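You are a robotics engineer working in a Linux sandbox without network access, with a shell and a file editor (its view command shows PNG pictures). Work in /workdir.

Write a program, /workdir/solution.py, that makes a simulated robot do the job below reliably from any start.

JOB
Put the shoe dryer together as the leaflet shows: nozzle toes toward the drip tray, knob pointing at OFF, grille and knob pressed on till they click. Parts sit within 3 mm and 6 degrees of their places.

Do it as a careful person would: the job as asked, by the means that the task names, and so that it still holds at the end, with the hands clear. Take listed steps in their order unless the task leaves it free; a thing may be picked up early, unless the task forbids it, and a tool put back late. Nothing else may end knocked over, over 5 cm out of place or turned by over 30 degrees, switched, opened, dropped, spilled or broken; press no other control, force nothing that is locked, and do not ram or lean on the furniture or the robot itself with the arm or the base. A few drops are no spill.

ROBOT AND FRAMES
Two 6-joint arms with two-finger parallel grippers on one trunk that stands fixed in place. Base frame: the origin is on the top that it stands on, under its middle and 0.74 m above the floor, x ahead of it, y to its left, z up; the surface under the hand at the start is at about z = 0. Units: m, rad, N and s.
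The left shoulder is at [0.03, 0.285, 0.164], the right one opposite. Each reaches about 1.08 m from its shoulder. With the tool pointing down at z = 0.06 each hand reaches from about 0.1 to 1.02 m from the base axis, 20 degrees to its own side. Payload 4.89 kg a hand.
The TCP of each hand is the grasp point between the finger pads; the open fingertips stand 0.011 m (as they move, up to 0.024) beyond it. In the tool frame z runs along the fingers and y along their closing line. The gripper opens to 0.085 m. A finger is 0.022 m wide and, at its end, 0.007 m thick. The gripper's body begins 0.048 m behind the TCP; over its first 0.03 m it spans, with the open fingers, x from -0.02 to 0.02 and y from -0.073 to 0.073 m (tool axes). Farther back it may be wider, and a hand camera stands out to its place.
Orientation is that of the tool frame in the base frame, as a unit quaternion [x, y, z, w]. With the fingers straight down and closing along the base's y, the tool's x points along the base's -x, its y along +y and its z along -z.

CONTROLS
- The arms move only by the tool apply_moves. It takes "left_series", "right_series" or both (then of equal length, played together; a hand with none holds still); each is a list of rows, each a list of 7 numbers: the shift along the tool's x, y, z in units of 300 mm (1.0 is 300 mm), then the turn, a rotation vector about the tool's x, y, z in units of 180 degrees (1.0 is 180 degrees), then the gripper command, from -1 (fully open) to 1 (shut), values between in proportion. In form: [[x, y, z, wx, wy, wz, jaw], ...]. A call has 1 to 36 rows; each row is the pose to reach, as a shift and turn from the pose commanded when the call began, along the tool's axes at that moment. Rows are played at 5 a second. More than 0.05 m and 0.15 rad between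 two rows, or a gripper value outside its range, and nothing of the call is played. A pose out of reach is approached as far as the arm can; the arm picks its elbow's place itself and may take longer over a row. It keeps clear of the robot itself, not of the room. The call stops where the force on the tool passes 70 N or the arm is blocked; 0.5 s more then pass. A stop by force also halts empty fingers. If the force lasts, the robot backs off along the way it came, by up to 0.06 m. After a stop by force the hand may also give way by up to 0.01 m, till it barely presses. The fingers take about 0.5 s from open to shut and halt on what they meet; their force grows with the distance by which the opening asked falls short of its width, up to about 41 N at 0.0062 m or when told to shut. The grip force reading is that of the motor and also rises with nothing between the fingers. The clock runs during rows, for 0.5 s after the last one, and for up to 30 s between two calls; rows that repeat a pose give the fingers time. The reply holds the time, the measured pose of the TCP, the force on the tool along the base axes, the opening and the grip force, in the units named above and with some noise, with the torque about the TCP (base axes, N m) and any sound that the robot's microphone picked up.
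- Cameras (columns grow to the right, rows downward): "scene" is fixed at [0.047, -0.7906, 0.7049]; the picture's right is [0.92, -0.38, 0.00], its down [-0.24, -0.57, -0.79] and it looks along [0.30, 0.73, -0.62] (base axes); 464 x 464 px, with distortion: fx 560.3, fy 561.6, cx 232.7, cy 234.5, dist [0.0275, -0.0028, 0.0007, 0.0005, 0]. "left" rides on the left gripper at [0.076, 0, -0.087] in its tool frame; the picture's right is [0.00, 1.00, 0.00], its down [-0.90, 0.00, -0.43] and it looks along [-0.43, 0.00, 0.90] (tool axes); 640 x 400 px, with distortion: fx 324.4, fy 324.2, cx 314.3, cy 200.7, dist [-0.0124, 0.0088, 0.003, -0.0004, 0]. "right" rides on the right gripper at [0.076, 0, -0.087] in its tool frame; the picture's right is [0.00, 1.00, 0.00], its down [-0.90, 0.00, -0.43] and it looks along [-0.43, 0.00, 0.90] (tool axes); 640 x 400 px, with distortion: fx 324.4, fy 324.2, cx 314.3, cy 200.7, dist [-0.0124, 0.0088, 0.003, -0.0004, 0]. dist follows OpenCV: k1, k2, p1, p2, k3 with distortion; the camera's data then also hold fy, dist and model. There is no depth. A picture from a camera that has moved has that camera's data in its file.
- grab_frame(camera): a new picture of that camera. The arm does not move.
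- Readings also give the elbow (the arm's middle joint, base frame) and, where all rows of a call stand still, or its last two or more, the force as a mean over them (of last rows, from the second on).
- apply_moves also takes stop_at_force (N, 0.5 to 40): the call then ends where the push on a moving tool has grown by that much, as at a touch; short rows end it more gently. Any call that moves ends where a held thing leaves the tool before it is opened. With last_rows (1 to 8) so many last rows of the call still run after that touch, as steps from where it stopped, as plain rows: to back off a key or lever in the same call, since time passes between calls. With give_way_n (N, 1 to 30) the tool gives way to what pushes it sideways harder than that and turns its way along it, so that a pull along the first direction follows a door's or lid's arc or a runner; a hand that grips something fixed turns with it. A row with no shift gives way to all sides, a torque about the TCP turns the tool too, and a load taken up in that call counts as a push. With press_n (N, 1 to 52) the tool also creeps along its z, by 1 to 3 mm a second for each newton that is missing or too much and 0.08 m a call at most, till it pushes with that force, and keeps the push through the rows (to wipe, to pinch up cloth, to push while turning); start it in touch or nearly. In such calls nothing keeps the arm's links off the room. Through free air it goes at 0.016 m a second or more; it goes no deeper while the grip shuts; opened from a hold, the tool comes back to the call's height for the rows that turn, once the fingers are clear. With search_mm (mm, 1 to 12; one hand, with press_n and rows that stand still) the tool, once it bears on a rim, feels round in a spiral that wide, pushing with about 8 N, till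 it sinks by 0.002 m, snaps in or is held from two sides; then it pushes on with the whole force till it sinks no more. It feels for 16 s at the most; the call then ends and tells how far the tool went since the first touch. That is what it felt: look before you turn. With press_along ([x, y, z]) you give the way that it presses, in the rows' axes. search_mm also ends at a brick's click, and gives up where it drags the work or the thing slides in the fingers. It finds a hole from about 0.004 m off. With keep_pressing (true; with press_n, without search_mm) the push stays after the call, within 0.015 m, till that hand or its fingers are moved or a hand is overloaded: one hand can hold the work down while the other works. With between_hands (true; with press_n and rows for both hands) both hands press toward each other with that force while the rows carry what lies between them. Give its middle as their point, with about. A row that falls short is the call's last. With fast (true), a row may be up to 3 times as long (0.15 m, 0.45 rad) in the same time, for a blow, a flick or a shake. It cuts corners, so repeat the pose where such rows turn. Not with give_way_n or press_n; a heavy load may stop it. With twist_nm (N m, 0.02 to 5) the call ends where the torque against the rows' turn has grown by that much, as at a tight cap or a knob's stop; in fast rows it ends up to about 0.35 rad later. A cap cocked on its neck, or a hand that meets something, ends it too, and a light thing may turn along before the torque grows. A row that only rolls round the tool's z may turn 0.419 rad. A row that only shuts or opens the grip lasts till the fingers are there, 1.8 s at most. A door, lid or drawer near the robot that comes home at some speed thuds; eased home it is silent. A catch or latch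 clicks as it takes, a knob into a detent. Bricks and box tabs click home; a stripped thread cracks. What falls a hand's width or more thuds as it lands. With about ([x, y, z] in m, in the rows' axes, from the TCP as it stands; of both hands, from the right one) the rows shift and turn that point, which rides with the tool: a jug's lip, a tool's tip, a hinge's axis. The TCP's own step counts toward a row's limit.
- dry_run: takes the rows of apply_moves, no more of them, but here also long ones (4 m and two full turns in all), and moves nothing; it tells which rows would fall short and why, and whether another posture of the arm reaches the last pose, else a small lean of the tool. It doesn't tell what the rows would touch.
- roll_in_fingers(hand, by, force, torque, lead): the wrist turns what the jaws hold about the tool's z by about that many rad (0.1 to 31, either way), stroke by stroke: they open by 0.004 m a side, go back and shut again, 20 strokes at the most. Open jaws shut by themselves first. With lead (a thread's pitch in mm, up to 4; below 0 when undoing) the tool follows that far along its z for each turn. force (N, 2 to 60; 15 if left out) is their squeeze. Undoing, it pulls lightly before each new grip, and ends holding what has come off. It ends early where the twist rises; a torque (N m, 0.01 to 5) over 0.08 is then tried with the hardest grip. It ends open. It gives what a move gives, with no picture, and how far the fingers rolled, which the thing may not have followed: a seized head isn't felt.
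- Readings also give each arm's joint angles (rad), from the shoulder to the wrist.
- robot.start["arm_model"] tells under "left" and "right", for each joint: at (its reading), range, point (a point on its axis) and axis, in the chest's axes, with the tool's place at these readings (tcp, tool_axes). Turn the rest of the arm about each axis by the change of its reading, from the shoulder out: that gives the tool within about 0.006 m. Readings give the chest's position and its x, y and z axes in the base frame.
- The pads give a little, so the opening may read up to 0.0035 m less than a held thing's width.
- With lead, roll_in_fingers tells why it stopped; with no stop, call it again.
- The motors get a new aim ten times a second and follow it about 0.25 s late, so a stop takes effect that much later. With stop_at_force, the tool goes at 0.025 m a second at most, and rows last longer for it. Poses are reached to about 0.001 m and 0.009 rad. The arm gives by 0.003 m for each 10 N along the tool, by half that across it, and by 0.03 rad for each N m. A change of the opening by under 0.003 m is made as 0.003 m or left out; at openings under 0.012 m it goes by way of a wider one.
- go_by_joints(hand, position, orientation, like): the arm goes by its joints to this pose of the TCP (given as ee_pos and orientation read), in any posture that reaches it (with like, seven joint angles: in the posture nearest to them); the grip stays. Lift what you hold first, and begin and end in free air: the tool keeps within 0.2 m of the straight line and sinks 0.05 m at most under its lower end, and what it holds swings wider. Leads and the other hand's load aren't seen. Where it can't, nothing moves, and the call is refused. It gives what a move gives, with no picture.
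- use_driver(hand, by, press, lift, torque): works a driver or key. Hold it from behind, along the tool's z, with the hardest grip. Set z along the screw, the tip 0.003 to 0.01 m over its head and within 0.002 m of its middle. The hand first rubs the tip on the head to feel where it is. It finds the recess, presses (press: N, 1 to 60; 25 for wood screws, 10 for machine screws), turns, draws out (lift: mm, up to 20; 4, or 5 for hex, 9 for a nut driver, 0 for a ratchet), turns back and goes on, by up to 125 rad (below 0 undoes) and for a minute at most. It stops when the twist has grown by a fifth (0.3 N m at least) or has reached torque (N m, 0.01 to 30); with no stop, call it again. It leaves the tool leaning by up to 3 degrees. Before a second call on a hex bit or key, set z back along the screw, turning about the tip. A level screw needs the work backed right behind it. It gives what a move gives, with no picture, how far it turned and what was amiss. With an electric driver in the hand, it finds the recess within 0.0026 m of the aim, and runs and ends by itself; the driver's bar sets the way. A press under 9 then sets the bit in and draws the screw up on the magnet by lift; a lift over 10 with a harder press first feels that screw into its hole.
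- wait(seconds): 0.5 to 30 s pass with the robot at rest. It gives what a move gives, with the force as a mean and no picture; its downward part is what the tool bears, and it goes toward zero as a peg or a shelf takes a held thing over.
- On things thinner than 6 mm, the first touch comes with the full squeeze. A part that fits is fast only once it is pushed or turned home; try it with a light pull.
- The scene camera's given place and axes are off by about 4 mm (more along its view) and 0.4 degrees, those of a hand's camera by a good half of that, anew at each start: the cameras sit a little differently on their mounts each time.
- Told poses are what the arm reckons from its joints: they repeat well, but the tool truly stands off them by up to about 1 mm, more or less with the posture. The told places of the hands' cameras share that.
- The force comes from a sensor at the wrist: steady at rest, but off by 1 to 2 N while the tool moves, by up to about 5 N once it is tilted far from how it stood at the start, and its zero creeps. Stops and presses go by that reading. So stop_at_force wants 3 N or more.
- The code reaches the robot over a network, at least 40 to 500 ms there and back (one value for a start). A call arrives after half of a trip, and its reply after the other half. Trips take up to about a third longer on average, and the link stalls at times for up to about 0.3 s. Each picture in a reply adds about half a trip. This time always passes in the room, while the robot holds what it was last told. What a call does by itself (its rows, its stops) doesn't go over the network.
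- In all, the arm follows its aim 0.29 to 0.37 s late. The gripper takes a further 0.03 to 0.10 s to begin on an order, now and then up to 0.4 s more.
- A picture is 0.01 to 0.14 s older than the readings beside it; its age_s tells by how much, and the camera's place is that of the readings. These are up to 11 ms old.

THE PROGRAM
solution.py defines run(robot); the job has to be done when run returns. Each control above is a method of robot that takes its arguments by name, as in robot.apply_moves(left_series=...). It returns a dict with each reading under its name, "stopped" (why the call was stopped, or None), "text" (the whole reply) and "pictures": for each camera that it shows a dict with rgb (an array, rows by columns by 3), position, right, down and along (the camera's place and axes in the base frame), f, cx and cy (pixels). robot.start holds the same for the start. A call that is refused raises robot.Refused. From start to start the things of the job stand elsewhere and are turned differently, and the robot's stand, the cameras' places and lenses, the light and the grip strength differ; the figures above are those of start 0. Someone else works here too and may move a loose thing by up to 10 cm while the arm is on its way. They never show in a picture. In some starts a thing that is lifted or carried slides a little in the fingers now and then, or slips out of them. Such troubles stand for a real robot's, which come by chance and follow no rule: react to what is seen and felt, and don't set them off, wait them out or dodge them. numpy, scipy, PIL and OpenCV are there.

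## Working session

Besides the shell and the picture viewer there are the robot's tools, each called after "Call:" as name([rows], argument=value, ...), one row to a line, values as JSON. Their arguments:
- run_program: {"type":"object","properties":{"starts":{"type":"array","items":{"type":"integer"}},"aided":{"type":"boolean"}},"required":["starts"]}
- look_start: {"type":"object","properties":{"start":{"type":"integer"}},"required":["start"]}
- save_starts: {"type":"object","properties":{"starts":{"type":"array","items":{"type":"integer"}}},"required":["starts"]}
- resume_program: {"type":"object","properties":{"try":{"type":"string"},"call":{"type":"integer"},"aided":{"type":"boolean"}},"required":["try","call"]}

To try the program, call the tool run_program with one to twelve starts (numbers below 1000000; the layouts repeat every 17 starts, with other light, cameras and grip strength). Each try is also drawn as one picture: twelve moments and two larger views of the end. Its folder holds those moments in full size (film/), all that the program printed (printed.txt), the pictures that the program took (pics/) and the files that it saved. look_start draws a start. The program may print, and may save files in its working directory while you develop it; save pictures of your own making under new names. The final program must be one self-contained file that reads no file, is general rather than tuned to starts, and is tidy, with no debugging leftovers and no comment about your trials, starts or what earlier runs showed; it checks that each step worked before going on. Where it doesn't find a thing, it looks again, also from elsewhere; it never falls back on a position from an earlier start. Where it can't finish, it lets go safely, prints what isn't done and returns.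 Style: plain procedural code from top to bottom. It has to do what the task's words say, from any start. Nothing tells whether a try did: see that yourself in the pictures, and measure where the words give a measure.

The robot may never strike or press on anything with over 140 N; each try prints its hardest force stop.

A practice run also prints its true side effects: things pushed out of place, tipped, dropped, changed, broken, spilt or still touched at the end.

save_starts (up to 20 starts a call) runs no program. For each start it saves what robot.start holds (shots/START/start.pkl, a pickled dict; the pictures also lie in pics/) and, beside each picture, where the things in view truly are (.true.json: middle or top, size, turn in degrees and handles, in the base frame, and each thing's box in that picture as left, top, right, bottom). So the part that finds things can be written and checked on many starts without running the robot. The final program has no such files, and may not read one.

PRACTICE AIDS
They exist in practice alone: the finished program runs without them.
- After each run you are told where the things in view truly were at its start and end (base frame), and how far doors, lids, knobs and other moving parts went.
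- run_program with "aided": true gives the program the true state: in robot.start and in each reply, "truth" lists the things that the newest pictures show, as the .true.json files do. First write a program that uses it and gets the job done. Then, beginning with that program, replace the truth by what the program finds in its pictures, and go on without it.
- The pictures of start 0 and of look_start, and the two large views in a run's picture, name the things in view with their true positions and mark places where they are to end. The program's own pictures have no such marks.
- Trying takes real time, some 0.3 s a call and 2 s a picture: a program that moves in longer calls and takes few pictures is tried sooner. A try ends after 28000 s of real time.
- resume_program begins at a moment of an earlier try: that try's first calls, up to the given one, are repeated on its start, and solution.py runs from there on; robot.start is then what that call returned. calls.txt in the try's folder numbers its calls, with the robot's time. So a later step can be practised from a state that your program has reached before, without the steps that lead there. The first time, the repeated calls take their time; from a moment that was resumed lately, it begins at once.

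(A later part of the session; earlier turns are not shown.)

```bash
cd /workdir; cat dev/p6*.py
```

```text
# ---------------------------------------------------------------- getting about

def route(hand, goal, other_arm):
    blocks, load = obstacles() + [CLUTTER], load_balls(hand)
    return find_path(hand, model_joints(hand), goal, lambda joints: clearance(hand, joints, blocks, opening_now(hand), load, other_arm))


def park(hand):
    """Takes the arm to the first waiting posture that it can get to."""
    for joints, _ in parks_for(hand):
        path = route(hand, joints, whole_arm(OTHER[hand]))
        if path:
            follow(hand, path)
            state["parked"].add(hand)
            return


def can_sink(hand, down):
    """Asks the robot whether the tool can go straight down by so much; if not, that pose is left out from now on."""
    tool = tool_now(hand)
    rows = rows_for(hand, [shift(z=-depth) @ tool for depth in np.linspace(0, down, 9)], tool)
    if "fall short" in state["robot"].dry_run(**{hand + "_series": rows})["text"]:
        state["balks"][hand].append(shift(z=-down) @ tool)
        return False
    return True


def go(hand, tool, down=0.0, insist=True, fetching=None):
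    """Brings the tool to a pose from which it can go straight down by so much; the other arm makes way.

    Tells whether there was a way. Unless it is to insist, it gives up where the other arm would have to dodge.
    fetching holds the balls, in the tool frame, of a part that the hand is to lift from down there.
    """
    other, column = OTHER[hand], column_joints(hand, tool, np.linspace(0, -down, 4))[0]
    load = load_balls(hand)
    if np.isnan(column).any() or clearance(hand, column[0], obstacles() + [CLUTTER], opening_now(hand), load)[0] < 0:
        return False
    load = fetching if load is None else load
    if load is not None:
        load = np.array([np.c_[carry(pose, load[:, :3]), load[:, 3]] for pose in arm_shape(hand, column)[0]])
    for _ in range(2):
        choices = [(None, whole_arm(other))] * (other in state["parked"]) + parks_for(other)[:None if insist else 1]
        gaps = [min(arm_gap(hand, column, balls, load).min(), 0.02) for _, balls in choices]
        for k in np.argsort(-np.array(gaps), kind="stable")[:4]:
            joints, balls = choices[k]
            dodge = gaps[k] > 0.002 and (joints is None or route(other, joints, whole_arm(hand)))
            path = dodge and route(hand, column[0], balls)
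            if path:
                if joints is not None:
                    follow(other, dodge)
                state["parked"] = {other}
                follow(hand, path)
                return not down or can_sink(hand, down)
        if not insist or max(gaps, default=0) <= 0.002:
            break
        park(hand)
    return False


def rise_clear(hand):
    """Lifts the hand straight up until it and its load are clear of the things below."""
    tool, load = tool_now(hand), load_balls(hand)
    heights = np.arange(0, 0.2, 0.02)
    room = clearance(hand, column_joints(hand, tool, heights)[0], obstacles() + [CLUTTER], opening_now(hand), load)
    height = heights[np.argmax(np.minimum(room, 0.012))]
    if height:
        glide(hand, shift(z=height) @ tool, 0.01, stop_at_force=12)


# ---------------------------------------------------------------- looking

COUNTS = {"tray": 1, "nozzle": 2, "wheel": 1, "filter": 1, "grille": 1, "tube": 4, "knob": 1}

# Places of the left camera, where it looks and the hand's heading; the right camera takes their mirror images.
SURVEYS = [
    [((0.42, 0.3, 0.46), (0.42, 0.37), 0), ((0.45, 0.08, 0.46), (0.47, 0.05), 0), ((0.24, 0.04, 0.42), (0.16, 0.06), 0),
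     ((0.26, 0.16, 0.4), (0.13, 0.26), -30), ((0.32, 0.27, 0.44), (0.25, 0.42), 0), ((0.32, 0.52, 0.44), (0.25, 0.5), 0)],
    [((0.5, 0.3, 0.42), (0.6, 0.38), 0), ((0.36, 0.2, 0.4), (0.42, 0.12), 40), ((0.3, -0.1, 0.4), (0.3, -0.2), 0),
     ((0.14, -0.14, 0.4), (0.03, -0.2), 20), ((0.3, -0.3, 0.4), (0.16, -0.45), 30), ((0.38, 0.35, 0.38), (0.36, 0.5), -20)]]


def look(hand, eye, target, yaw, insist=False):
    """A view from the eye toward the target, or None where the arm can't get there."""
    along = unit(np.subtract(target, eye))
    for heading_now in np.radians(yaw + np.array([0, 25, -25])):
        camera = shift(*eye)
        right = unit(np.cross([np.cos(heading_now), np.sin(heading_now), 0], along))
        camera[:3, :3] = np.c_[right, np.cross(along, right), along]
        if go(hand, camera @ inverse(state["told mount"][hand]), insist=insist):
            return take_view(hand)
    return None


def survey(places):
    views = [look(hand, eye * MIRROR[hand], np.r_[target, 0] * MIRROR[hand], yaw * MIRROR[hand][1])
             for hand in HANDS for eye, target, yaw in places]
    return [view for view in views if view]


def look_around(hands, point, distance, ways, enough):
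    """Views of a point from several of the ways (heading, slant), each by the first hand that gets there."""
    views = []
    for yaw, slant in ways:
        ahead = np.array([np.cos(np.radians(yaw)), np.sin(np.radians(yaw)), 0])
        eye = point + distance * (UP * np.cos(np.radians(slant)) - ahead * np.sin(np.radians(slant)))
        for hand in hands if len(views) < enough else ():
            view = look(hand, eye, point + 0.02 * ahead, yaw)
            if view:
                views.append(view)
                break
    return views


def move_body(pose):
    """Takes note of the body's pose; the parts that sit in it go along."""
    for thing in state["things"]:
        if thing.get("seat") is not None:
            thing["pose"] = pose @ inverse(state["body"]["pose"]) @ thing["pose"]
    state["body"]["pose"] = pose


def recheck(views, *skipped):
    """Looks whether the things that the views show still stand where they did. Those that don't are lost."""
    for thing in things_but(*skipped):
        if thing.get("seat") is None:
            fit = fit_thing(views, thing["kind"], thing["pose"], things_but(thing), (7, 4, 3))
            if fit["seen"] > 0.6 and fit["worth"] < 0.4:
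                lose(thing)
            elif fit["seen"] > 0.6 and fit["worth"] > 0.75 and thing is not state["body"]:
                thing["pose"] = fit["pose"]


def lose(thing):
    """Takes note that a thing is no longer where it was, and has to be looked for there."""
    state["lost"].append(middle(thing))
    if thing["pose"][2, 3] > 0.03 and np.linalg.norm(middle(thing)[:2] - state["body"]["pose"][:2, 3]) < 0.25:
        state["doubt"] = True
    if thing["kind"] in COUNTS:
        state["things"] = [other for other in state["things"] if other is not thing]
    else:
        thing["lost"] = True


def missing():
    kinds = [thing["kind"] for thing in state["things"] if not thing.get("lost")]
    return [kind for kind, count in {"body": 1, "leaflet": 1, **COUNTS}.items() for _ in range(count - kinds.count(kind))]


def find_large(views, least):
    """Looks in the views for the body and the leaflet, if they are missing."""
    for kind in ("body", "leaflet"):
        if kind in missing() and (kind == "body" or "body" not in missing()):
            if kind == "body":
                found = detect(views, colour_votes(views, []), "body", 1, [], least)
            else:
                found = detect_leaflet(views, state["body"], least)
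            if found and kind not in state:
                state[kind] = found[0]
                state["things"].append(found[0])
            elif found:
                if kind == "body":
                    move_body(found[0]["pose"])
                state[kind].update(pose=found[0]["pose"], lost=False)


def find_parts(views, least):
    """Looks in the views for the parts that are missing."""
    kinds = [kind for kind in COUNTS if kind in missing()]
    votes = colour_votes(views, things_but()) if kinds else None
    for kind in kinds:
        bar = least + 0.08 * (KINDS[kind][0] == "dark") - 0.05 * (kind == "filter")
        state["things"] += detect(views, votes, kind, missing().count(kind), things_but(), bar)


def explore():
    """Finds the table's edges and all things on it, and calibrates both hand cameras on the way."""
    for hand in HANDS:
        make_view(hand, state["reading"]["pictures"][hand])
    reach = np.max([(balls[:, :2] + balls[:, 3:]).max(0) for balls in map(whole_arm, HANDS)], 0)
    state.update({"far wall": max(0.69, reach[0] + 0.012), "left wall": max(0.54, reach[1] + 0.012), "right edge": 0.66})
    for hand in HANDS:
        tool = tool_now(hand)
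        glide(hand, shift(z=max(0.34 - tool[2, 3], 0)) @ tool)
    views = []
    for places in SURVEYS:
        if "leaflet" not in state:
            views += survey(places)
            measure_table(views, [])
            find_large(views, 0.4)
    if "body" not in state:
        raise Trouble("the dryer body was not found")
    if "leaflet" in state:
        state["unknown"] = []
    body = state["body"]
    for hand in HANDS:
        views += look_around([hand], body["pose"][:3, 3] + 0.06 * UP, 0.26, ((0, 0), (90, 15), (180, 25), (-90, 15)), 4)
        pose, agreement = calibrate(hand, [view for view in views if view["hand"] == hand], body["pose"], things_but(body))
        if agreement < 0.8:
            print(f"the {hand} camera's views of the body agree poorly")
        body["pose"] = pose
        state["calibrated"].add(hand)
    recheck(views)
    measure_table(views, things_but())
    find_parts(views, 0.6)
    recheck(views)
    if missing():
        views += survey(SURVEYS[1])
        find_parts(views, 0.52)
```

```bash
cd /workdir; cat dev/p7*.py
```

```text
# ---------------------------------------------------------------- handling parts

# The seats in the leaflet's order: the kind of part, its place in the body's frame, how far above
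# that place it enters, and the number of the seat whose part carries it.
SEATS = [("filter", (-0.07, 0, 0.022), 0.038, None), ("wheel", (0, 0, 0.022), 0.038, None),
         ("knob", (0.07, -0.01, 0.06), 0.011, None), ("grille", (0, 0, 0.054), 0.007, None),
         ("tray", (0, -0.09, 0.014), 0.011, None),
         ("tube", (0.12, 0, 0.06), 0.02, None), ("tube", (-0.12, 0, 0.06), 0.02, None),
         ("tube", (0.12, 0, 0.135), 0.02, 5), ("tube", (-0.12, 0, 0.135), 0.02, 6),
         ("nozzle", (0.12, 0, 0.21), 0.02, 7), ("nozzle", (-0.12, 0, 0.21), 0.02, 8)]
CLICKING = ("knob", "grille")


def part_in(number):
    return next((thing for thing in state["things"] if thing.get("seat") == number), None)


def next_seat():
    return next((number for number in range(len(SEATS)) if not part_in(number)), len(SEATS))


def seat_pose(number):
    """Where the part of this seat belongs: in the body, or on the tube that carries it."""
    _, place, _, carrier = SEATS[number]
    pose = state["body"]["pose"] @ shift(*place)
    if carrier is not None and part_in(carrier):
        pose[:2, 3] = carry(part_in(carrier)["pose"], [0, 0, 0.075])[:2]
    return pose


def nearest_alike(kind, seat, pose):
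    """The seat, turned into that one of its equal poses which lies nearest to the given pose."""
    angle = heading(inverse(seat) @ pose)
    period = 360 if kind == "knob" else KINDS[kind][1]
    return seat @ turn("z", period * round(angle / period) if period else angle)


def foot(kind, pose):
    """The corners of a part's underside."""
    _, _, half_x, half_y, *_ = BULK[kind][0]
    return carry(pose, ring(half_x, half_y, 0) if KINDS[kind][1] else circle(half_x, 0, facets=4))


def held_pose(hand):
    return tool_now(hand) @ state["held"][hand]["in hand"]


def check_hold(hand):
    """Raises Trouble, with the part noted as lost, if it is no longer between the fingers."""
    part = state["held"].get(hand)
    if part and not max(part["width"] - 0.006, 0.0012) < opening_now(hand) < part["width"] + 0.008:
        part["pose"] = held_pose(hand)
        del state["held"][hand]
        lose(part)
        raise Trouble(f"the {part['kind']} is not in the fingers")


def note_grip(hand):
    """Measures where the part sits in the fingers while it still stands, and keeps that view to compare with."""
    part = state["held"][hand]
    view = dict(take_view(hand), tool=np.eye(4), load=[])
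    fit = fit_model([view], MODELS[part["kind"]], part["in hand"], (0.0001, 0.0001, 1e-6, 0.0005, 1e-6, 0.001))
    loose = fit_model([view], MODELS[part["kind"]], part["in hand"], (0.003, 0.0001, 1e-6, 1e-6, 1e-6, 0.001), (), (24, 12, 5, 3))
    if loose["support"] > fit["support"] + 0.3 and abs(loose["pose"][0, 3] - fit["pose"][0, 3]) > 0.003:
        fit = loose
    part["in hand"] = aim_pointer([view], fit["pose"], ()) if part["kind"] == "knob" and is_upright(part["pose"]) else fit["pose"]
    part["as gripped"] = part["in hand"], view


def take(part, plan):
    """Goes over the part, looks at it once more, grips it and lifts it."""
    hand, kind = plan["hand"], part["kind"]
    set_jaws(hand, plan["opening"])
    if not go(hand, shift(z=RISE) @ part["pose"] @ plan["tool"], RISE, fetching=part_balls(kind, inverse(plan["tool"]))):
        raise Trouble(f"no way to the {kind}")
    view = take_view(hand)
    recheck([view], part)
    on_table = part["pose"][2, 3] < 0.008 or not is_upright(part["pose"])
    fit = fit_thing([view], kind, part["pose"], things_but(part), spread=None if on_table else (0.002, 0.002, 0.0002, 0.005, 0.005, 0.03))
    if fit["seen"] > 0.3 and fit["support"] < 0.5:
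        lose(part)
        raise Trouble(f"the {kind} is not where it was")
    if fit["seen"] > 0.3:
        moved = np.linalg.norm(foot(kind, fit["pose"]) - foot(kind, part["pose"]), axis=1).max()
        part["pose"] = fit["pose"]
        if moved > 0.007:
            raise Trouble(f"the {kind} has moved")
    if state["lost"]:
        raise Trouble("something has been moved")
    tool = part["pose"] @ plan["tool"]
    glide(hand, shift(z=RISE - 0.015) @ tool)
    if glide(hand, shift(z=0.004) @ tool, 0.005, stop_at_force=6) or glide(hand, tool, 0.002, stop_at_force=6):
        lose(part)
        raise Trouble(f"the fingers met something on their way down to the {kind}")
    set_jaws(hand, 0)
    hold = inverse(tool_now(hand)) @ part["pose"]
    part.update({"in hand": shift(y=(inverse(plan["tool"])[1, 3] - hold[1, 3])) @ hold, "width": plan["width"], "seat": None})
    state["held"][hand] = part
    check_hold(hand)
    note_grip(hand)
    start = tool_now(hand)
    stopped = glide(hand, shift(z=0.04 if not on_table else 0.012) @ start, 0.004, stop_at_force=12)
    check_hold(hand)
    if stopped:
        raise Trouble(f"the {kind} does not come up")
    glide(hand, shift(z=RISE) @ start, 0.025)
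    check_hold(hand)


def let_go(hand):
    """Opens the fingers a little and lifts the hand clear."""
    part = state["held"][hand]
    part["pose"] = held_pose(hand)
    del state["held"][hand], part["as gripped"]
    set_jaws(hand, min(part["width"] + 0.012, FULL_OPEN))
    start = tool_now(hand)
    play(hand, [shift(z=height) @ start for height in (0.003, 0.008, 0.015, 0.025, 0.04, 0.065, 0.095, RISE, RISE)])


def slip_in_view(part, view):
    """The pose in the fingers at which the edges that the part had at the grip best meet those in this view.

    Also gives how well they meet there, and how well at the pose that is known so far.
    """
    gripped, first_view = part["as gripped"]
    first, now = (edge_profiles(dict(first_view, image=one["image"]), NEAR_MODELS[part["kind"]], gripped, (), span)
                  for one, span in ((first_view, 3), (view, 60)))
    rows = np.arange(len(first["merit"]))
    best = np.argmax((first["merit"] + 0.5 * first["sharp"]) / (1 + (first["offsets"] / 2) ** 2), 1)
    pad = shift(z=tip_reach(part["width"]) - 0.004)
    stir = first["slope"] @ np.array([[0, 0, 0.001, 0, 0, 0], difference(pad @ turn("y", 1) @ inverse(pad) @ gripped, gripped)]).T
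    weights = np.minimum(np.linalg.norm(stir, axis=1) / 1.5, 1) ** 2 * (first["sharp"][rows, best] > 0.5)
    offsets = np.arange(-60, 60.1, 0.25)
    shown = np.array([(np.minimum(sharp / 0.5, 1)[:, None] * np.exp(-((places[:, None] - offsets) / 0.85) ** 2)).max(0)
                      for places, sharp in zip(now["offsets"], now["sharp"])])

    def agreement(poses, asides):
        points = first["local"] @ np.swapaxes(poses[:, :3, :3], 1, 2) + poses[:, None, :3, 3]
        places = ((project(first_view, points)[0] - first["pixels"]) * first["normal"]).sum(-1) + first["offsets"][rows, best]
        columns = (np.clip((places + aside * first["slope"][:, 0] + 60.125) * 4, 0, len(offsets) - 1).astype(int) for aside in asides)
        return np.array([shown[rows, column] @ weights for column in columns]) / max(weights.sum(), 1)

    asides, slides, swings = np.arange(-0.003, 0.0031, 0.00025), np.arange(-0.011, 0.021, 0.00025), np.arange(-12, 12.1, 0.5)
    swung = np.array([pad @ turn("y", swing) @ inverse(pad) @ gripped for swing in swings])
    poses = np.array([shift(z=slide) @ swung for slide in slides])
    scores = agreement(poses.reshape(-1, 4, 4), asides).reshape(len(asides), len(slides), len(swings))
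    scores -= 50 * np.abs(asides)[:, None, None] + 4 * np.abs(slides)[:, None] + 0.012 * np.abs(swings)
    aside, slide, swing = np.unravel_index(scores.argmax(), scores.shape)
    return shift(asides[aside]) @ poses[slide, swing], scores.max(), agreement(part["in hand"][None], [0])[0, 0]


def measure_held(hand, view):
    """Finds whether the part has slid or swung between the pads."""
    part = state["held"][hand]
    pose, score, score_unmoved = slip_in_view(part, view)
    if score < 0.3:
        raise Trouble(f"the {part['kind']} can't be made out in the fingers")
    if score_unmoved < 0.65 * score:
        part["in hand"] = pose
        if abs(difference(pose, part["as gripped"][0])[4]) > np.radians(6 if part["kind"] == "tray" else 3.5):
            raise Trouble(f"the {part['kind']} has swung in the fingers")
    view["load"] = [{"kind": part["kind"], "pose": view["tool"] @ part["in hand"]}]


def measure_body(views):
    """Finds the body afresh in close views."""
    body = state["body"]
    fit = fit_model(views, MODELS["body"], body["pose"], (0.0002, 0.0002, 1e-6, 1e-6, 1e-6, 0.0005), things_but(body), (8, 5, 3))
    loose = fit_model(views, MODELS["body"], body["pose"], STANDING, things_but(body), (16, 10, 5, 3))
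    if loose["support"] > fit["support"] + (0.14 if fit["support"] > 0.7 else 0.02):
        fit = loose
    if fit["support"] < 0.55:
        lose(body)
        raise Trouble("the dryer body is not where it was")
    move_body(fit["pose"])


def fit_seated(views, part):
    """Fits a part where it belongs in its seat, but for the play that it has there."""
    seat = nearest_alike(part["kind"], state["body"]["pose"] @ shift(*SEATS[part["seat"]][1]), part["pose"])
    return fit_model(views, MODELS[part["kind"]], seat, (0.0001, 0.0001, 1e-6, 1e-6, 1e-6, 0.002), things_but(part), (7, 4, 3))


def sight(hand, number):
    """Looks at the held part, the body and the tube that carries the seat; gives the seat's pose."""
    kind, _, _, carrier = SEATS[number]
    view = take_view(hand)
    measure_held(hand, view)
    measure_body([view])
    if carrier is not None:
        part_in(carrier)["pose"] = fit_seated([view], part_in(carrier))["pose"]
    return nearest_alike(kind, seat_pose(number), held_pose(hand))


def hold_at(hand, goal):
    """Brings the held part straight to a pose."""
    part = state["held"][hand]
    stopped = glide(hand, goal @ inverse(part["in hand"]), 0.012)
    check_hold(hand)
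    if stopped:
        raise Trouble(f"the {part['kind']} met something: {stopped}")


def wrench_now(hand):
    reading = state["reading"]
    return np.r_[reading.get(hand + "_mean force", reading[hand + "_ft_force"]), reading[hand + "_ft_torque"]]


def press(hand, force, rows, **options):
    """Presses the held part straight down; tells whether it clicked."""
    tool = tool_now(hand)
    play(hand, [tool] * rows, press_n=force, press_along=[float(x) for x in -tool[2, :3]], **options)
    check_hold(hand)
    return any(sound in str(state["reading"].get("heard")) for sound in ("snap", "click"))


def way_off_rim(hand, load):
    """A small level shift that takes the held part off the rim that it bears on with this load.

    A chamfer shows the way by its push. The tray's rim is flat, but the torque tells which end or side bears on it.
    """
    if state["held"][hand]["kind"] != "tray":
        return 0.0008 * unit(load[:2]) * (np.linalg.norm(load[:2]) > 1.0)
    touch = tool_now(hand)[:3, 3] + np.array([-load[4], load[3], 0]) / load[2]
    touch = carry(inverse(held_pose(hand)), touch)[:2]
    return held_pose(hand)[:2, :2] @ (np.sign(touch) * [-0.0012, -0.0007] * (np.abs(touch) > [0.06, 0.008]))


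def feel_in(hand, seat, entry):
    """Lowers the held part into its seat, peck by peck if it meets the rim, and pushes it home; tells whether it is."""
    kind = state["held"][hand]["kind"]
    hanging, load, slack = wrench_now(hand), np.zeros(6), 0.0035 if kind in CLICKING else 0.0025

    def heights():
        return foot(kind, held_pose(hand))[:, 2] - seat[2, 3]

    for last_resort in [False] * 4 + [True, False]:
        if load[2] > 2 and heights().min() < entry - 0.005 and kind != "tray":
            clicked = press(hand, 12, 4)
        elif load[2] > 2 and last_resort:
            clicked = press(hand, 10, 4, search_mm=4)
        else:
            if load[2] > 2:
                aside, tool = way_off_rim(hand, load), tool_now(hand)
                if not aside.any():
                    continue
                play(hand, [shift(z=0.004) @ tool] + [shift(*aside, 0.004) @ tool] * 2)
            glide(hand, shift(z=-max(heights().mean() + 0.002, 0.002)) @ tool_now(hand), 0.002, stop_at_force=3.5)
            clicked = press(hand, 6, 4)
        load = wrench_now(hand) - hanging
        if kind == "tray":
            measure_held(hand, take_view(hand))
        if clicked or heights().mean() < slack and np.ptp(heights()) < 0.006:
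            if kind in CLICKING:
                return clicked or press(hand, 26, 10) or press(hand, 36, 8)
            press(hand, 8 if kind == "tray" else 15, 5)
            if heights().mean() < -0.016 or (wrench_now(hand) - hanging)[2] < 3:
                state["doubt"] = True
                raise Trouble(f"nothing bears the {kind} in its place")
            return True
    return False


def insert(hand, number):
    """Lines the held part up over its seat by sight, and brings it home by feel."""
    kind, _, entry, _ = SEATS[number]
    seat = sight(hand, number)
    for _ in range(3):
        hold_at(hand, shift(z=entry + 0.014) @ seat)
        seat = sight(hand, number)
        for above in (0.008, 0.003):
            hold_at(hand, shift(z=entry + above) @ seat)
        if feel_in(hand, seat, entry):
            return
        glide(hand, shift(z=seat[2, 3] + entry + 0.025 - held_pose(hand)[2, 3]) @ tool_now(hand), 0.003, stop_at_force=10)
        check_hold(hand)
        seat = sight(hand, number)
    raise Trouble(f"the {kind} does not go in")


def set_down(hand, goal):
    """Sets the held part down on the table, at about this pose."""
    part = state["held"][hand]
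    if not go(hand, shift(z=RISE) @ goal @ inverse(part["in hand"]), RISE):
        raise Trouble(f"no way to set the {part['kind']} down")
    tool = goal @ inverse(part["in hand"])
    glide(hand, shift(z=RISE - 0.015) @ tool)
    if not glide(hand, shift(z=0.012) @ tool, 0.005, stop_at_force=5):
        glide(hand, shift(z=-0.022) @ tool, 0.0015, stop_at_force=3)
    check_hold(hand)
    let_go(hand)
    if goal[2, 2] > 0.85:
        goal = shift(*goal[:2, 3]) @ turn("z", heading(goal))
    part["pose"] = shift(*(part["pose"] - goal)[:2, 3]) @ goal
    recheck([take_view(hand)])
    if state["lost"]:
        raise Trouble(f"the {part['kind']} has not stayed as it was set down")


def put_away(hand):
    """Sets the held part down wherever there is room, as near upright as the grip allows."""
    part = state["held"][hand]
    part["pose"] = held_pose(hand)
    grip = {"hand": hand, "tool": inverse(part["in hand"]), "width": part["width"], "score": 0}
    for up in KINDS[part["kind"]][2]:
        plan = plan_setting_down(part, [dict(grip, rest=rest) for rest in new_rests(part, grip, [up])], lambda pose: True)
        if plan:
            return set_down(hand, plan["goal"])
    raise Trouble(f"no room to set the {part['kind']} down")


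def fit_at_seat(views, kind, number, near):
    """Fits a part in its seat, part way in, on its rim and cocked; the best fit also tells whether the part is home."""
    _, place, entry, _ = SEATS[number]
    seat = nearest_alike(kind, state["body"]["pose"] @ shift(*place), near)
    ways = [shift(z=height) for height in np.linspace(0, entry, int(entry / 0.006) + 2)]
    rise = 0.005 if kind == "tray" else 0.0025
    for axis, half in zip("yx", BULK[kind][0][2:4]):
        ways += [shift(z=rise) @ turn(axis, side * np.degrees(rise / half)) for side in (1, -1)]
    fits = [fit_thing(views, kind, seat @ way, things_but(part_in(number)), (7, 4, 3), (0.0005, 0.0005, 0.0003, 0.005, 0.005, 0.02))
            for way in ways]
    fit = max(fits, key=lambda one: one["support"] + 0.06 * (one is fits[0]))
    error = difference(fit["pose"], seat)
    high = (foot(kind, fit["pose"])[:, 2] - seat[2, 3]).max()
    return dict(fit, home=np.linalg.norm(error[:2]) < 0.0027 and high < 0.003 and np.linalg.norm(error[3:]) < 0.08)


def is_seen_home(views, part):
    """Whether the views show the part in its seat; the wheel is known by its colour down in the well."""
    if part["kind"] != "wheel":
        fit = fit_at_seat(views, part["kind"], part["seat"], part["pose"])
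        return fit["home"] and fit["seen"] > 0.25 and fit["support"] > 0.45
    seat = seat_pose(part["seat"])
    steep = [view for view in views if unit(camera_pose(view)[:3, 3] - seat[:3, 3])[2] > 0.9]
    colours, count = colours_at(steep, carry(seat, circle(0.016, 0.01)))
    return colours[:, COLOURS.index("red")] @ count > 0.4 * max(count.sum(), 8)


def misfit(views, part):
    """Looks whether a part sits right; if not, takes note of that and tells what is wrong."""
    fit = fit_at_seat(views, part["kind"], part["seat"], part["pose"])
    if fit["seen"] > 0.15 and fit["support"] < 0.4:
        lose(part)
        return f"the {part['kind']} is not in its place"
    if fit["seen"] > 0.15 and not fit["home"]:
        part.update(pose=fit["pose"], seat=None)
        return f"the {part['kind']} does not sit right"
    return None


def find_in_seat(views):
    """Looks whether a missing part has fallen into the seat that is next in turn, or onto it."""
    number = next_seat()
    if number == len(SEATS) or SEATS[number][0] not in missing():
        return
    kind = SEATS[number][0]
    part = {"kind": kind, "pose": seat_pose(number), "seat": number, "worth": 1}
    if kind == "wheel":
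        there = is_seen_home(views, part)
    else:
        fit = fit_at_seat(views, kind, number, part["pose"])
        part.update(pose=fit["pose"], seat=number if fit["home"] and kind not in CLICKING else None)
        there = fit["worth"] > 0.6
    if there:
        state["things"].append(part)


def fill_seat(number):
    """Fits a part into the seat, or moves a part so that one can be fitted."""
    kind, _, entry, _ = SEATS[number]
    seat = seat_pose(number)
    parts = [thing for thing in things_but() if thing["kind"] == kind and thing.get("seat") is None]
    parts = [part for part in parts if np.linalg.norm(part["pose"][:2, 3] - seat[:2, 3]) < 0.02] or parts
    plans = [(plan_fitting(part, seat), part) for part in parts]
    plan, part = max((pair for pair in plans if pair[0]), key=lambda pair: pair[0]["score"], default=(None, None))
    if not plan:
        part, plan = next(filter(None, (plan_help(part, seat) for part in parts)), (None, None))
        if not plan:
            raise Trouble(f"no {kind} is within reach")
        take(part, plan)
        return set_down(plan["hand"], plan["goal"])
    take(part, plan)
    hand = plan["hand"]
    height = max(entry + 0.04, RISE - seat[2, 3])
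    if not go(hand, shift(z=height) @ seat_pose(number) @ inverse(seat) @ plan["goal"] @ inverse(part["in hand"]), height):
        raise Trouble(f"no way to the seat of the {kind}")
    insert(hand, number)
    let_go(hand)
    part.update(seat=number, pose=nearest_alike(kind, seat_pose(number), part["pose"]))
    views = [take_view(hand)]
    measure_body(views)
    if not is_seen_home(views, part):
        state["doubt"] = True
        if kind == "wheel":
            lose(part)
        raise Trouble(f"the {kind} is not seen in its seat")


def inspect():
    """Looks the dryer over from several sides; raises Trouble if a part is not as it should be."""
    body = state["body"]
    for hand in HANDS:
        set_jaws(hand, FULL_OPEN)
    top = max(middle(thing)[2] for thing in state["things"] if thing is body or thing.get("seat") is not None)
    ways = [((heading(body["pose"]) + angle + 180) % 360 - 180, 35) for angle in (90, 140, 40, -90, -140, -40, 180, 0)]
    views = look_around(HANDS, body["pose"][:3, 3] + top / 2 * UP, 0.3 + top / 3, ways, 3)
    measure_body(views)
    state["doubt"] = False
    buried = [seat[3] for number, seat in enumerate(SEATS) if part_in(number)]
    faults = [misfit(views, part_in(number)) for number, seat in enumerate(SEATS)
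              if part_in(number) and number not in buried and seat[0] != "wheel"]
    if any(faults):
        raise Trouble("; ".join(filter(None, faults)))


def find_lost(hands):
    """Looks for whatever is missing: first about where it was last, then all over the table."""
    views = []
    spots = [np.r_[spot[:2], 0.03] for spot in state["lost"][-2:]]
    rounds = [lambda spot=spot: look_around(hands, spot, 0.38, ((0, 0), (90, 20), (-90, 20), (180, 20), (0, 25)), 3) for spot in spots]
    for more, least in [(more, 0.65) for more in rounds] + [(lambda: survey(SURVEYS[0]), 0.6), (lambda: survey(SURVEYS[1]), 0.52)]:
        if missing():
            views += more()
            recheck(views)
            find_large(views, least)
            find_in_seat(views)
            find_parts(views, least)


def recover():
    """Gets the hands free and clear after trouble, finds what has been lost and settles doubts about the dryer."""
    for hand in HANDS:
        try:
            check_hold(hand)
        except Trouble as trouble:
            print(trouble)
        if hand not in state["held"] and state["jaw"][hand] > 0.99:
            set_jaws(hand, opening_now(hand) + 0.012)
        rise_clear(hand)
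    if missing():
        hands = sorted(HANDS, key=lambda hand: (hand in state["held"], hand in state["parked"]))
        for hand in HANDS:
            if hand not in state["held"]:
                set_jaws(hand, FULL_OPEN)
        find_lost(hands)
    state["lost"] = []
    for hand in list(state["held"]):
        put_away(hand)
    if state["doubt"]:
        inspect()


def assemble():
    """Fills the seats in their order, then looks the whole over; goes back to whatever is not right."""
    troubles, unsettled = np.zeros(len(SEATS) + 1), False
    while troubles.max() < 6:
        number = next_seat()
        try:
            if unsettled:
                unsettled = False
                recover()
            elif number < len(SEATS):
                troubles[number] += 0.25
                fill_seat(number)
            else:
                return inspect()
        except (Trouble, state["robot"].Refused) as trouble:
            print(trouble)
            troubles[number] += 1
            unsettled = True


def leave():
    """Lets go of whatever is held, without dropping it, and takes both hands out of the way."""
    for hand in list(state["held"]):
        try:
            put_away(hand)
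        except Trouble:
            if hand in state["held"]:
                glide(hand, shift(z=-tool_now(hand)[2, 3]) @ tool_now(hand), 0.004, stop_at_force=4)
                let_go(hand)
    for hand in sorted(HANDS, key=lambda hand: hand in state["parked"]):
        rise_clear(hand)
        park(hand)


def run(robot):
    state.clear()
    state.update({"robot": robot, "reading": robot.start, "jaw": {hand: -1.0 for hand in HANDS}, "mount": {}, "told mount": {},
                  "calibrated": set(), "table tint": {}, "things": [], "held": {}, "lost": [], "doubt": False, "parked": set(),
                  "balks": {hand: [] for hand in HANDS}, "unknown": [block(shift(0.7, 0.02), 0.27, 0.36, 0, 0.275)]})
    for stage in (explore, assemble, leave):
        try:
            if stage is not assemble or "body" in state:
                stage()
        except (Trouble, robot.Refused) as trouble:
            print(trouble)
    undone = [seat[0] for number, seat in enumerate(SEATS) if not part_in(number)]
    print("Not done: " + ", ".join(undone) if undone else "The shoe dryer is put together.")
```

```bash
cd /workdir; cat dev/vlib.py dev/x_dev.py dev/build.sh dev/ed.py; ls runs | tail -30 | tr '\n' ' '; grep -H "not in the fingers" runs/01[5-9]*/printed.txt | sed 's/runs\///; s/\/printed.txt//' | cut -c1-80
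```

```text
import pickle,glob,time,sys
for f in [f[:-3].split('/')[-1] for f in sorted(glob.glob('/workdir/dev/p[0-9]_*.py'))]: exec(open(f'/workdir/dev/{f}.py').read())
def reset(): state.update({'mount':{},'told mount':{},'calibrated':set(),'held':{},'balks':{'left':[],'right':[]},'table tint':{},'views':[],'right edge':.66,'far wall':.69,'left wall':.54})
def load(path):
    d=pickle.load(open(path,'rb')); reset(); V=[]
    for c in d['pics']:
        state['reading']=c['reading']; v=make_view(c['hand'],c); v.update(tag=c['tag'],rgb=c['rgb'],truth=c['truth'],reading=c['reading']); V.append(v)
    return V,d['truth']
def loadpk(path):
    c=pickle.load(open(path,'rb')); h=c['hand']; r=dict(pickle.load(open('/workdir/shots/0/start.pkl','rb')))
    for k in('ee_pos','orientation','grip_width','joint angles'): r[h+'_'+k]=c[k]
    r[OTHER[h]+'_joint angles']=[-2.5,-.5,0,1,1,1.5,0]
    state['reading']=r; v=make_view(h,c); v['rgb']=c['rgb']; v['tag']=path.split('/')[-1]; return v
KIND={'dryer body':'body','fan wheel':'wheel','charcoal filter':'filter','drip tray':'tray','air tube':'tube','shoe nozzle':'nozzle','fan grille':'grille','timer knob':'knob','dryer leaflet':'leaflet'}
def true_pose(t):
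    k=KIND[t['name']]; P=shift(*t['centre'][:2])@turn('z',t['yaw'])
    if k=='body': P=P@shift(y=.03)
    if k=='nozzle': P=P@shift(y=.014)
    if k=='filter' and t['tilt']: P=P@shift(z=.007)@turn('y',90)@shift(z=-.027)
    return P
def draw(view,found,scale=3,size=None,gam=.7):
    px=found['pixels']; lo=np.maximum(px.min(0)-12,0).astype(int); hi=np.minimum(px.max(0)+12,[639,399]).astype(int)
    if size: scale=size/max(hi-lo)
    im=(255*(view['rgb'][lo[1]:hi[1],lo[0]:hi[0],::-1]/255.)**gam).astype('u1'); im=cv2.resize(im,None,fx=scale,fy=scale,interpolation=cv2.INTER_CUBIC)
    for p,g in zip(px,found['good']):
        cv2.circle(im,tuple(map(int,np.round(((p-lo+.5)*scale-.5)*16))),14,(0,255,0) if g else (0,0,255),-1,cv2.LINE_AA,4)
    if size: o=np.zeros((size,size,3),'u1'); o[:im.shape[0],:im.shape[1]]=im[:size,:size]; im=o
    return im
def sheet(ims,cols,name='a'):
    H=max(i.shape[0] for i in ims);W=max(i.shape[1] for i in ims)
    o=np.zeros((H*((len(ims)+cols-1)//cols),W*cols,3),np.uint8)
    for k,i in enumerate(ims): o[k//cols*H:k//cols*H+i.shape[0],k%cols*W:k%cols*W+i.shape[1]]=i
    cv2.imwrite('/workdir/pics/'+name+'.png',o)
def measure(make,par,obs,spread,sig=None,rounds=3,spans=(7,4,3),fixed=()):
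    """obs: list of [views,pose]; fits dims in par (dict, mm)"""
    keys=[k for k in par if k not in fixed]; p0=dict(par); anchors=[o[1] for o in obs]
    for it in range(rounds):
        m=make({k:v/1000 for k,v in par.items()}); dm=[make({j:(v+(.05 if j==k else 0))/1000 for j,v in par.items()}) for k in keys]
        A=np.diag([1/(sig or 3)**2]*len(keys)); b=A@np.array([p0[k]-par[k] for k in keys]); res=[]
        for o,an in zip(obs,anchors):
            r=fit_model(o[0],m,o[1],spread,spans=spans,anchor=an); r=fit_model(o[0],m,r['pose'],spread,spans=(3,),anchor=an); o[1]=r['pose']; res.append(r)
            Js,Jp,w,y=[],[],[],[]
            for f in r['each']:
                if not f: continue
                e=f['edge']; t=(np.linalg.norm(f['local']-m['from'][e],axis=1)/np.linalg.norm(m['to'][e]-m['from'][e],axis=1))[:,None]
                Js.append(np.stack([(((d['from'][e]*(1-t)+d['to'][e]*t-f['local'])@o[1][:3,:3].T)*f['slope'][:,:3]).sum(1)/.05 for d in dm],1)); Jp.append(f['slope']); w.append(f['weight']); y.append(f['place'])
            if not Js: continue
            Js,Jp,w,y=map(np.concatenate,(Js,Jp,w,y)); Pr=np.diag(1/np.square(spread)); Hp=np.linalg.inv(Jp.T@(Jp*w[:,None])+Pr); C=Js.T@(Jp*w[:,None])
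            A+=Js.T@(Js*w[:,None])-C@Hp@C.T; b+=Js.T@(w*y)-C@Hp@(Jp.T@(w*y)-Pr@difference(o[1],an))
        d=np.linalg.solve(A,b)
        for k,x in zip(keys,d): par[k]+=x
    sd=np.sqrt(np.diag(np.linalg.inv(A)))
    print(' '.join(f'{k}={par[k]:.2f}({s:.2f})' for k,s in zip(keys,sd)),'support',np.mean([r['support'] for r in res]).round(2))
    return res
_cp=camera_pose
def camera_pose(view): return view['camera'] if 'camera' in view else _cp(view)
RUNS=['007_start0','007_start9','007_start13']+[f'008_start{k}' for k in(1,2,3,4,5,6,7,8,10,11,12,16)]
def cached():
    C=pickle.load(open('/workdir/dev/cache.pkl','rb'))
    for V,T in C.values():
        for v in V: v['image']=cv2.GaussianBlur(np.asarray(v['rgb'],np.float32),(0,0),.6); v['load']=[]
    return C
import copy
def recs(run): return pickle.load(open(f'/workdir/runs/{run}/rec.pkl','rb'))
def rview(c):
    """restores state and gives the view of a record"""
    state.clear(); state.update(copy.deepcopy(c['state'])); state['reading']=c['reading']
    rgb=cv2.imdecode(np.frombuffer(c['png'],'u1'),1)[...,::-1]; v=make_view(c['hand'],dict(c,rgb=rgb)); v.update(rgb=rgb,tag=c['tag'],truth=c['truth'])
    held=state['held'].get(c['hand'])
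    if held: v['load']=[{'kind':held['kind'],'pose':v['tool']@held['in hand']}]
    return v
def overlay(view,kind,pose,size=400,others=()):
    f=edge_profiles(view,MODELS[kind],pose,others,3)
    if f is None: return np.zeros((size,size,3),'u1')
    f['good']=((np.abs(f['offsets'])<1.3)&(f['merit']>.25)).any(1); return draw(view,f,size=size)
def full(v,items,k=1.3):
    """items: (kind,pose,others)"""
    im=(255*(v['rgb'][...,::-1]/255.)**.75).astype('u1').copy(); im=cv2.resize(im,None,fx=k,fy=k,interpolation=cv2.INTER_CUBIC)
    for kind,pose,others in items:
        f=edge_profiles(v,MODELS[kind],pose,others,3)
        if f:
            good=((np.abs(f['offsets'])<1.3)&(f['merit']>.25)).any(1)
            for p,g in zip(f['pixels'],good): cv2.circle(im,tuple(map(int,np.round(((p+.5)*k-.5)*16))),14,(0,255,0) if g else (0,0,255),-1,cv2.LINE_AA,4)
    return im


# ================================================================ dev wrapper
import pickle, time, traceback, sys, copy, builtins
_LOG = open("log.txt", "w")
_REC = []
_KIND = {'dryer body': 'body', 'fan wheel': 'wheel', 'charcoal filter': 'filter', 'drip tray': 'tray', 'air tube': 'tube',
         'shoe nozzle': 'nozzle', 'fan grille': 'grille', 'timer knob': 'knob', 'dryer leaflet': 'leaflet'}
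_N = [0]
def _log(*a):
    _LOG.write(f"[{_N[0]:3d} {state['reading'].get('time_s', 0):6.1f}] " + " ".join(map(str, a)) + "\n"); _LOG.flush()
def print(*a):
    _log("PRINT", *a); builtins.print(f"[{state['reading'].get('time_s', 0):.0f}]", *a)
def _p(P):
    return f"{np.round(P[:3, 3] * 1000, 1).tolist()} yaw {heading(P):.1f} tilt {np.degrees(np.arccos(np.clip(abs(P[2, 2]), 0, 1))):.1f}"
def _d(A, B):
    d = difference(A, B); return f"{np.round(d[:3] * 1000, 2).tolist()} {np.round(np.degrees(d[3:]), 2).tolist()}"
class _Robot:
    def __init__(s, r): s.r = r; s.start = r.start; s.Refused = r.Refused
    def apply_moves(s, **k):
        _N[0] += 1
        h = 'left' if 'left_series' in k else 'right'
        try: o = s.r.apply_moves(**k)
        except Exception as e: _log('   REFUSED', e, k); raise
        who = [f.name for f in traceback.extract_stack()[-7:-1] if f.name not in ('play', 'w', 'run', '<module>', 'assemble')]
        state['reading'] = o
        _log('    ', h[0], '/'.join(who[-3:]), len(k[h + '_series']), {a: b for a, b in k.items() if 'series' not in a and a != 'press_along'} or '',
             np.round(np.array(o[h + '_ee_pos']) * 1000, 1).tolist(), 'F', o.get(h + '_mean force', o[h + '_ft_force']), 'T', o[h + '_ft_torque'], 'w', o[h + '_grip_width'],
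             ('STOP ' + o['stopped'][:90]) if o['stopped'] else '', ('HEARD ' + str(o['heard'])) if o.get('heard') else '')
        if 'search_mm' in k: _log('      ', o['text'][:600].replace('\n', ' '))
        return o
    def grab_frame(s, camera):
        _N[0] += 1
        o = s.r.grab_frame(camera=camera)
        who = [f.name for f in traceback.extract_stack()[-7:-1] if f.name not in ('take_view', 'w', 'run', '<module>', 'assemble')]
        c = dict(o['pictures'][camera]); rgb = c.pop('rgb')
        c.update(png=cv2.imencode('.png', np.asarray(rgb)[..., ::-1])[1].tobytes(), hand=camera, tag='/'.join(who[-3:]), call=_N[0], truth=o.get('truth'),
                 reading={k: v for k, v in state['reading'].items() if k not in ('pictures', 'truth', 'arm_model')},
                 state=copy.deepcopy({k: v for k, v in state.items() if k not in ('robot', 'reading')},
                                     {id(t['as gripped'][1]): None for t in state['things'] + list(state['held'].values()) if 'as gripped' in t}))
        _REC.append(c); _log('     view', len(_REC) - 1, camera, c['tag'], 'age', c.get('age_s'))
        _TRUTH[:] = o.get('truth') or []
        return o
    def dry_run(s, **k):
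        _N[0] += 1
        o = s.r.dry_run(**k)
        if 'short' in o['text']: _log('     DRY', o['text'][:300])
        return o
    def __getattr__(s, n): return getattr(s.r, n)
_TRUTH = []
def _truth(kind, P):
    c = carry(P, MODELS[kind]['middle'])
    ts = [t for t in _TRUTH if _KIND.get(t['name']) == kind]
    if not ts: return ''
    t = min(ts, key=lambda t: np.linalg.norm(t['centre'] - c))
    Q = shift(*t['centre'][:2], t['foot_top_z'][0]) @ turn('z', t['yaw']) @ shift(y={'body': .03, 'nozzle': .014}.get(kind, 0))
    return f"TRUE {np.round(Q[:3, 3] * 1000, 0).tolist()} yaw {t['yaw']} tilt {t['tilt']}"
def _wrap(name, before=None, after=None):
    f = globals()[name]
    def w(*a, **k):
        t0 = time.process_time(); b = before(*a, **k) if before else None
        try: o = f(*a, **k)
        except Trouble as e:
            _log(' !', name, e); raise
        if after: after(o, b, time.process_time() - t0, *a, **k)
        return o
    globals()[name] = w
def _things(*a, **k):
    for t in state['things']: _log('   thing', t['kind'], _p(t['pose']), 'worth %.2f' % t['worth'], 'seat', t.get('seat'))
    _log('   walls', state['far wall'], state['left wall'], state['right edge'])
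_LASTFIT = [None]
_wrap('fit_model', after=lambda o, *a, **k: _LASTFIT.__setitem__(0, o))
_wrap('explore', after=_things); _wrap('find_lost', after=_things)
_wrap('calibrate', after=lambda o, b, t, h, *a: _log('  calibrate', h, _d(state['mount'][h], state['told mount'][h]), 'body', _p(o[0]), 'agree %.2f' % o[1], 'cpu %.1f' % t))
_wrap('fill_seat', before=lambda n: _log('SEAT', n, SEATS[n][0]))
_wrap('take', before=lambda p, pl: _log(' take', p['kind'], _p(p['pose']), pl['hand'], 'tilt', pl['tilt'], 'width', pl['width'], 'open %.3f' % pl['opening'], 'score %.4f' % pl['score'], 'goal', _p(pl['goal'])))
_wrap('note_grip', before=lambda h: state['held'][h]['in hand'], after=lambda o, b, t, h: _log('  grip', _d(state['held'][h]['in hand'], b), 'sup %.2f seen %.2f' % (_LASTFIT[0]['support'], _LASTFIT[0]['seen']), _p(held_pose(h)), _truth(state['held'][h]['kind'], held_pose(h))))
_wrap('measure_held', before=lambda h, v: state['held'][h]['in hand'], after=lambda o, b, t, h, v: _log('  held', _d(state['held'][h]['in hand'], b) if (state['held'][h]['in hand'] != b).any() else 'same', _p(held_pose(h)), _truth(state['held'][h]['kind'], held_pose(h))))
_wrap('measure_body', before=lambda v: state['body']['pose'], after=lambda o, b, t, v: _log('  body', _d(state['body']['pose'], b), 'sup %.2f seen %.2f' % (_LASTFIT[0]['support'], _LASTFIT[0]['seen']), _p(state['body']['pose']), _truth('body', state['body']['pose'])))
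_wrap('fit_seated', after=lambda o, b, t, v, p: _log('  seated', p['kind'], _p(inverse(state['body']['pose']) @ o['pose']), 'sup %.2f seen %.2f' % (o['support'], o['seen']), _p(o['pose']), _truth(p['kind'], p['pose'])))
_wrap('fit_at_seat', after=lambda o, b, t, v, k, n, p: _log('  at seat', k, n, o['home'], 'sup %.2f seen %.2f worth %.2f' % (o['support'], o['seen'], o['worth']), _p(inverse(state['body']['pose']) @ o['pose']), _truth(k, o['pose'])))
_wrap('lose', before=lambda t: _log('  LOSE', t['kind'], _p(t['pose']), 'sup %.2f seen %.2f' % (_LASTFIT[0]['support'], _LASTFIT[0]['seen']), _LASTFIT[0].get('worth')))
_wrap('go', after=lambda o, b, t, h, T, *a, **k: None if o and t < 3 else _log('  go', h, o, _p(T), 'cpu %.1f' % t))
_wrap('plan_help', after=lambda o, b, t, *a: _log('  plan_help', bool(o), 'cpu %.1f' % t))
_wrap('recover', before=lambda: _log('RECOVER')); _wrap('inspect', before=lambda: _log('INSPECT')); _wrap('leave', before=lambda: _log('LEAVE'))
_PECKS = {}
_wrap('press', before=lambda h, f, r, *a, **k: _PECKS.__setitem__(state['held'][h]['kind'], _PECKS.get(state['held'][h]['kind'], 0) + (f == 6) + 10 * (f == 12) + 100 * (f == 10)))
_run = run
def run(robot):
    t0 = time.time()
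    try: _run(_Robot(robot))
    except BaseException:
        print(traceback.format_exc()[-1500:])
    finally:
        pickle.dump(_REC, open('rec.pkl', 'wb'))
        if 'body' in state: _things()
        builtins.print('pecks', _PECKS, 'views', len(_REC), 'calls', _N[0], 'real %.0f cpu %.0f' % (time.time() - t0, time.process_time()))
#!/bin/bash
# build.sh [dev]
cd /workdir
cat dev/p[1-7]_*.py > solution.py
if [ "$1" != "" ]; then cat dev/x_dev.py >> solution.py; fi
for f in "${@:2}"; do cat $f >> solution.py; done
python3 -c "import ast;ast.parse(open('/workdir/solution.py').read())" && wc -l solution.py
def sub(f,a,b,n=1):
    f='/workdir/dev/'+f; s=open(f).read(); assert s.count(a)>=1,(f,a); open(f,'w').write(s.replace(a,b) if n==0 else s.replace(a,b,n))
def cut(f,a,b,new):
    f='/workdir/dev/'+f; s=open(f).read(); i=s.index(a); j=s.index(b,i) if b else len(s); open(f,'w').write(s[:i]+new+s[j:])
P1,P2,P3,P4,P5,P6,P7,XD='p1_arm.py','p2_fit.py','p3_things.py','p4_find.py','p5_plan.py','p6_look.py','p7_job.py','x_dev.py'
014_start5 014_start6 014_start8 015_start11 016_start11 017_start11 018_start34 018_start35 018_start36 018_start37 018_start38 018_start41 018_start43 018_start44 018_start45 018_start46 018_start47 018_start48 019_start39 019_start40 019_start42 019_start49 019_start50 019_start52 019_start53 019_start55 019_start61 019_start62 019_start63 019_start64 018_start34:[520] the tube is not in the fingers
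018_start37:[556] the tube is not in the fingers
018_start38:[418] the tube is not in the fingers
018_start43:[225] the wheel is not in the fingers
018_start45:[844] the nozzle is not in the fingers
019_start39:[657] the nozzle is not in the fingers
019_start42:[255] the grille is not in the fingers
019_start42:[494] the tube is not in the fingers
019_start50:[175] the wheel is not in the fingers
019_start53:[742] the nozzle is not in the fingers
019_start55:[248] the knob is not in the fingers
019_start63:[283] the knob is not in the fingers
```

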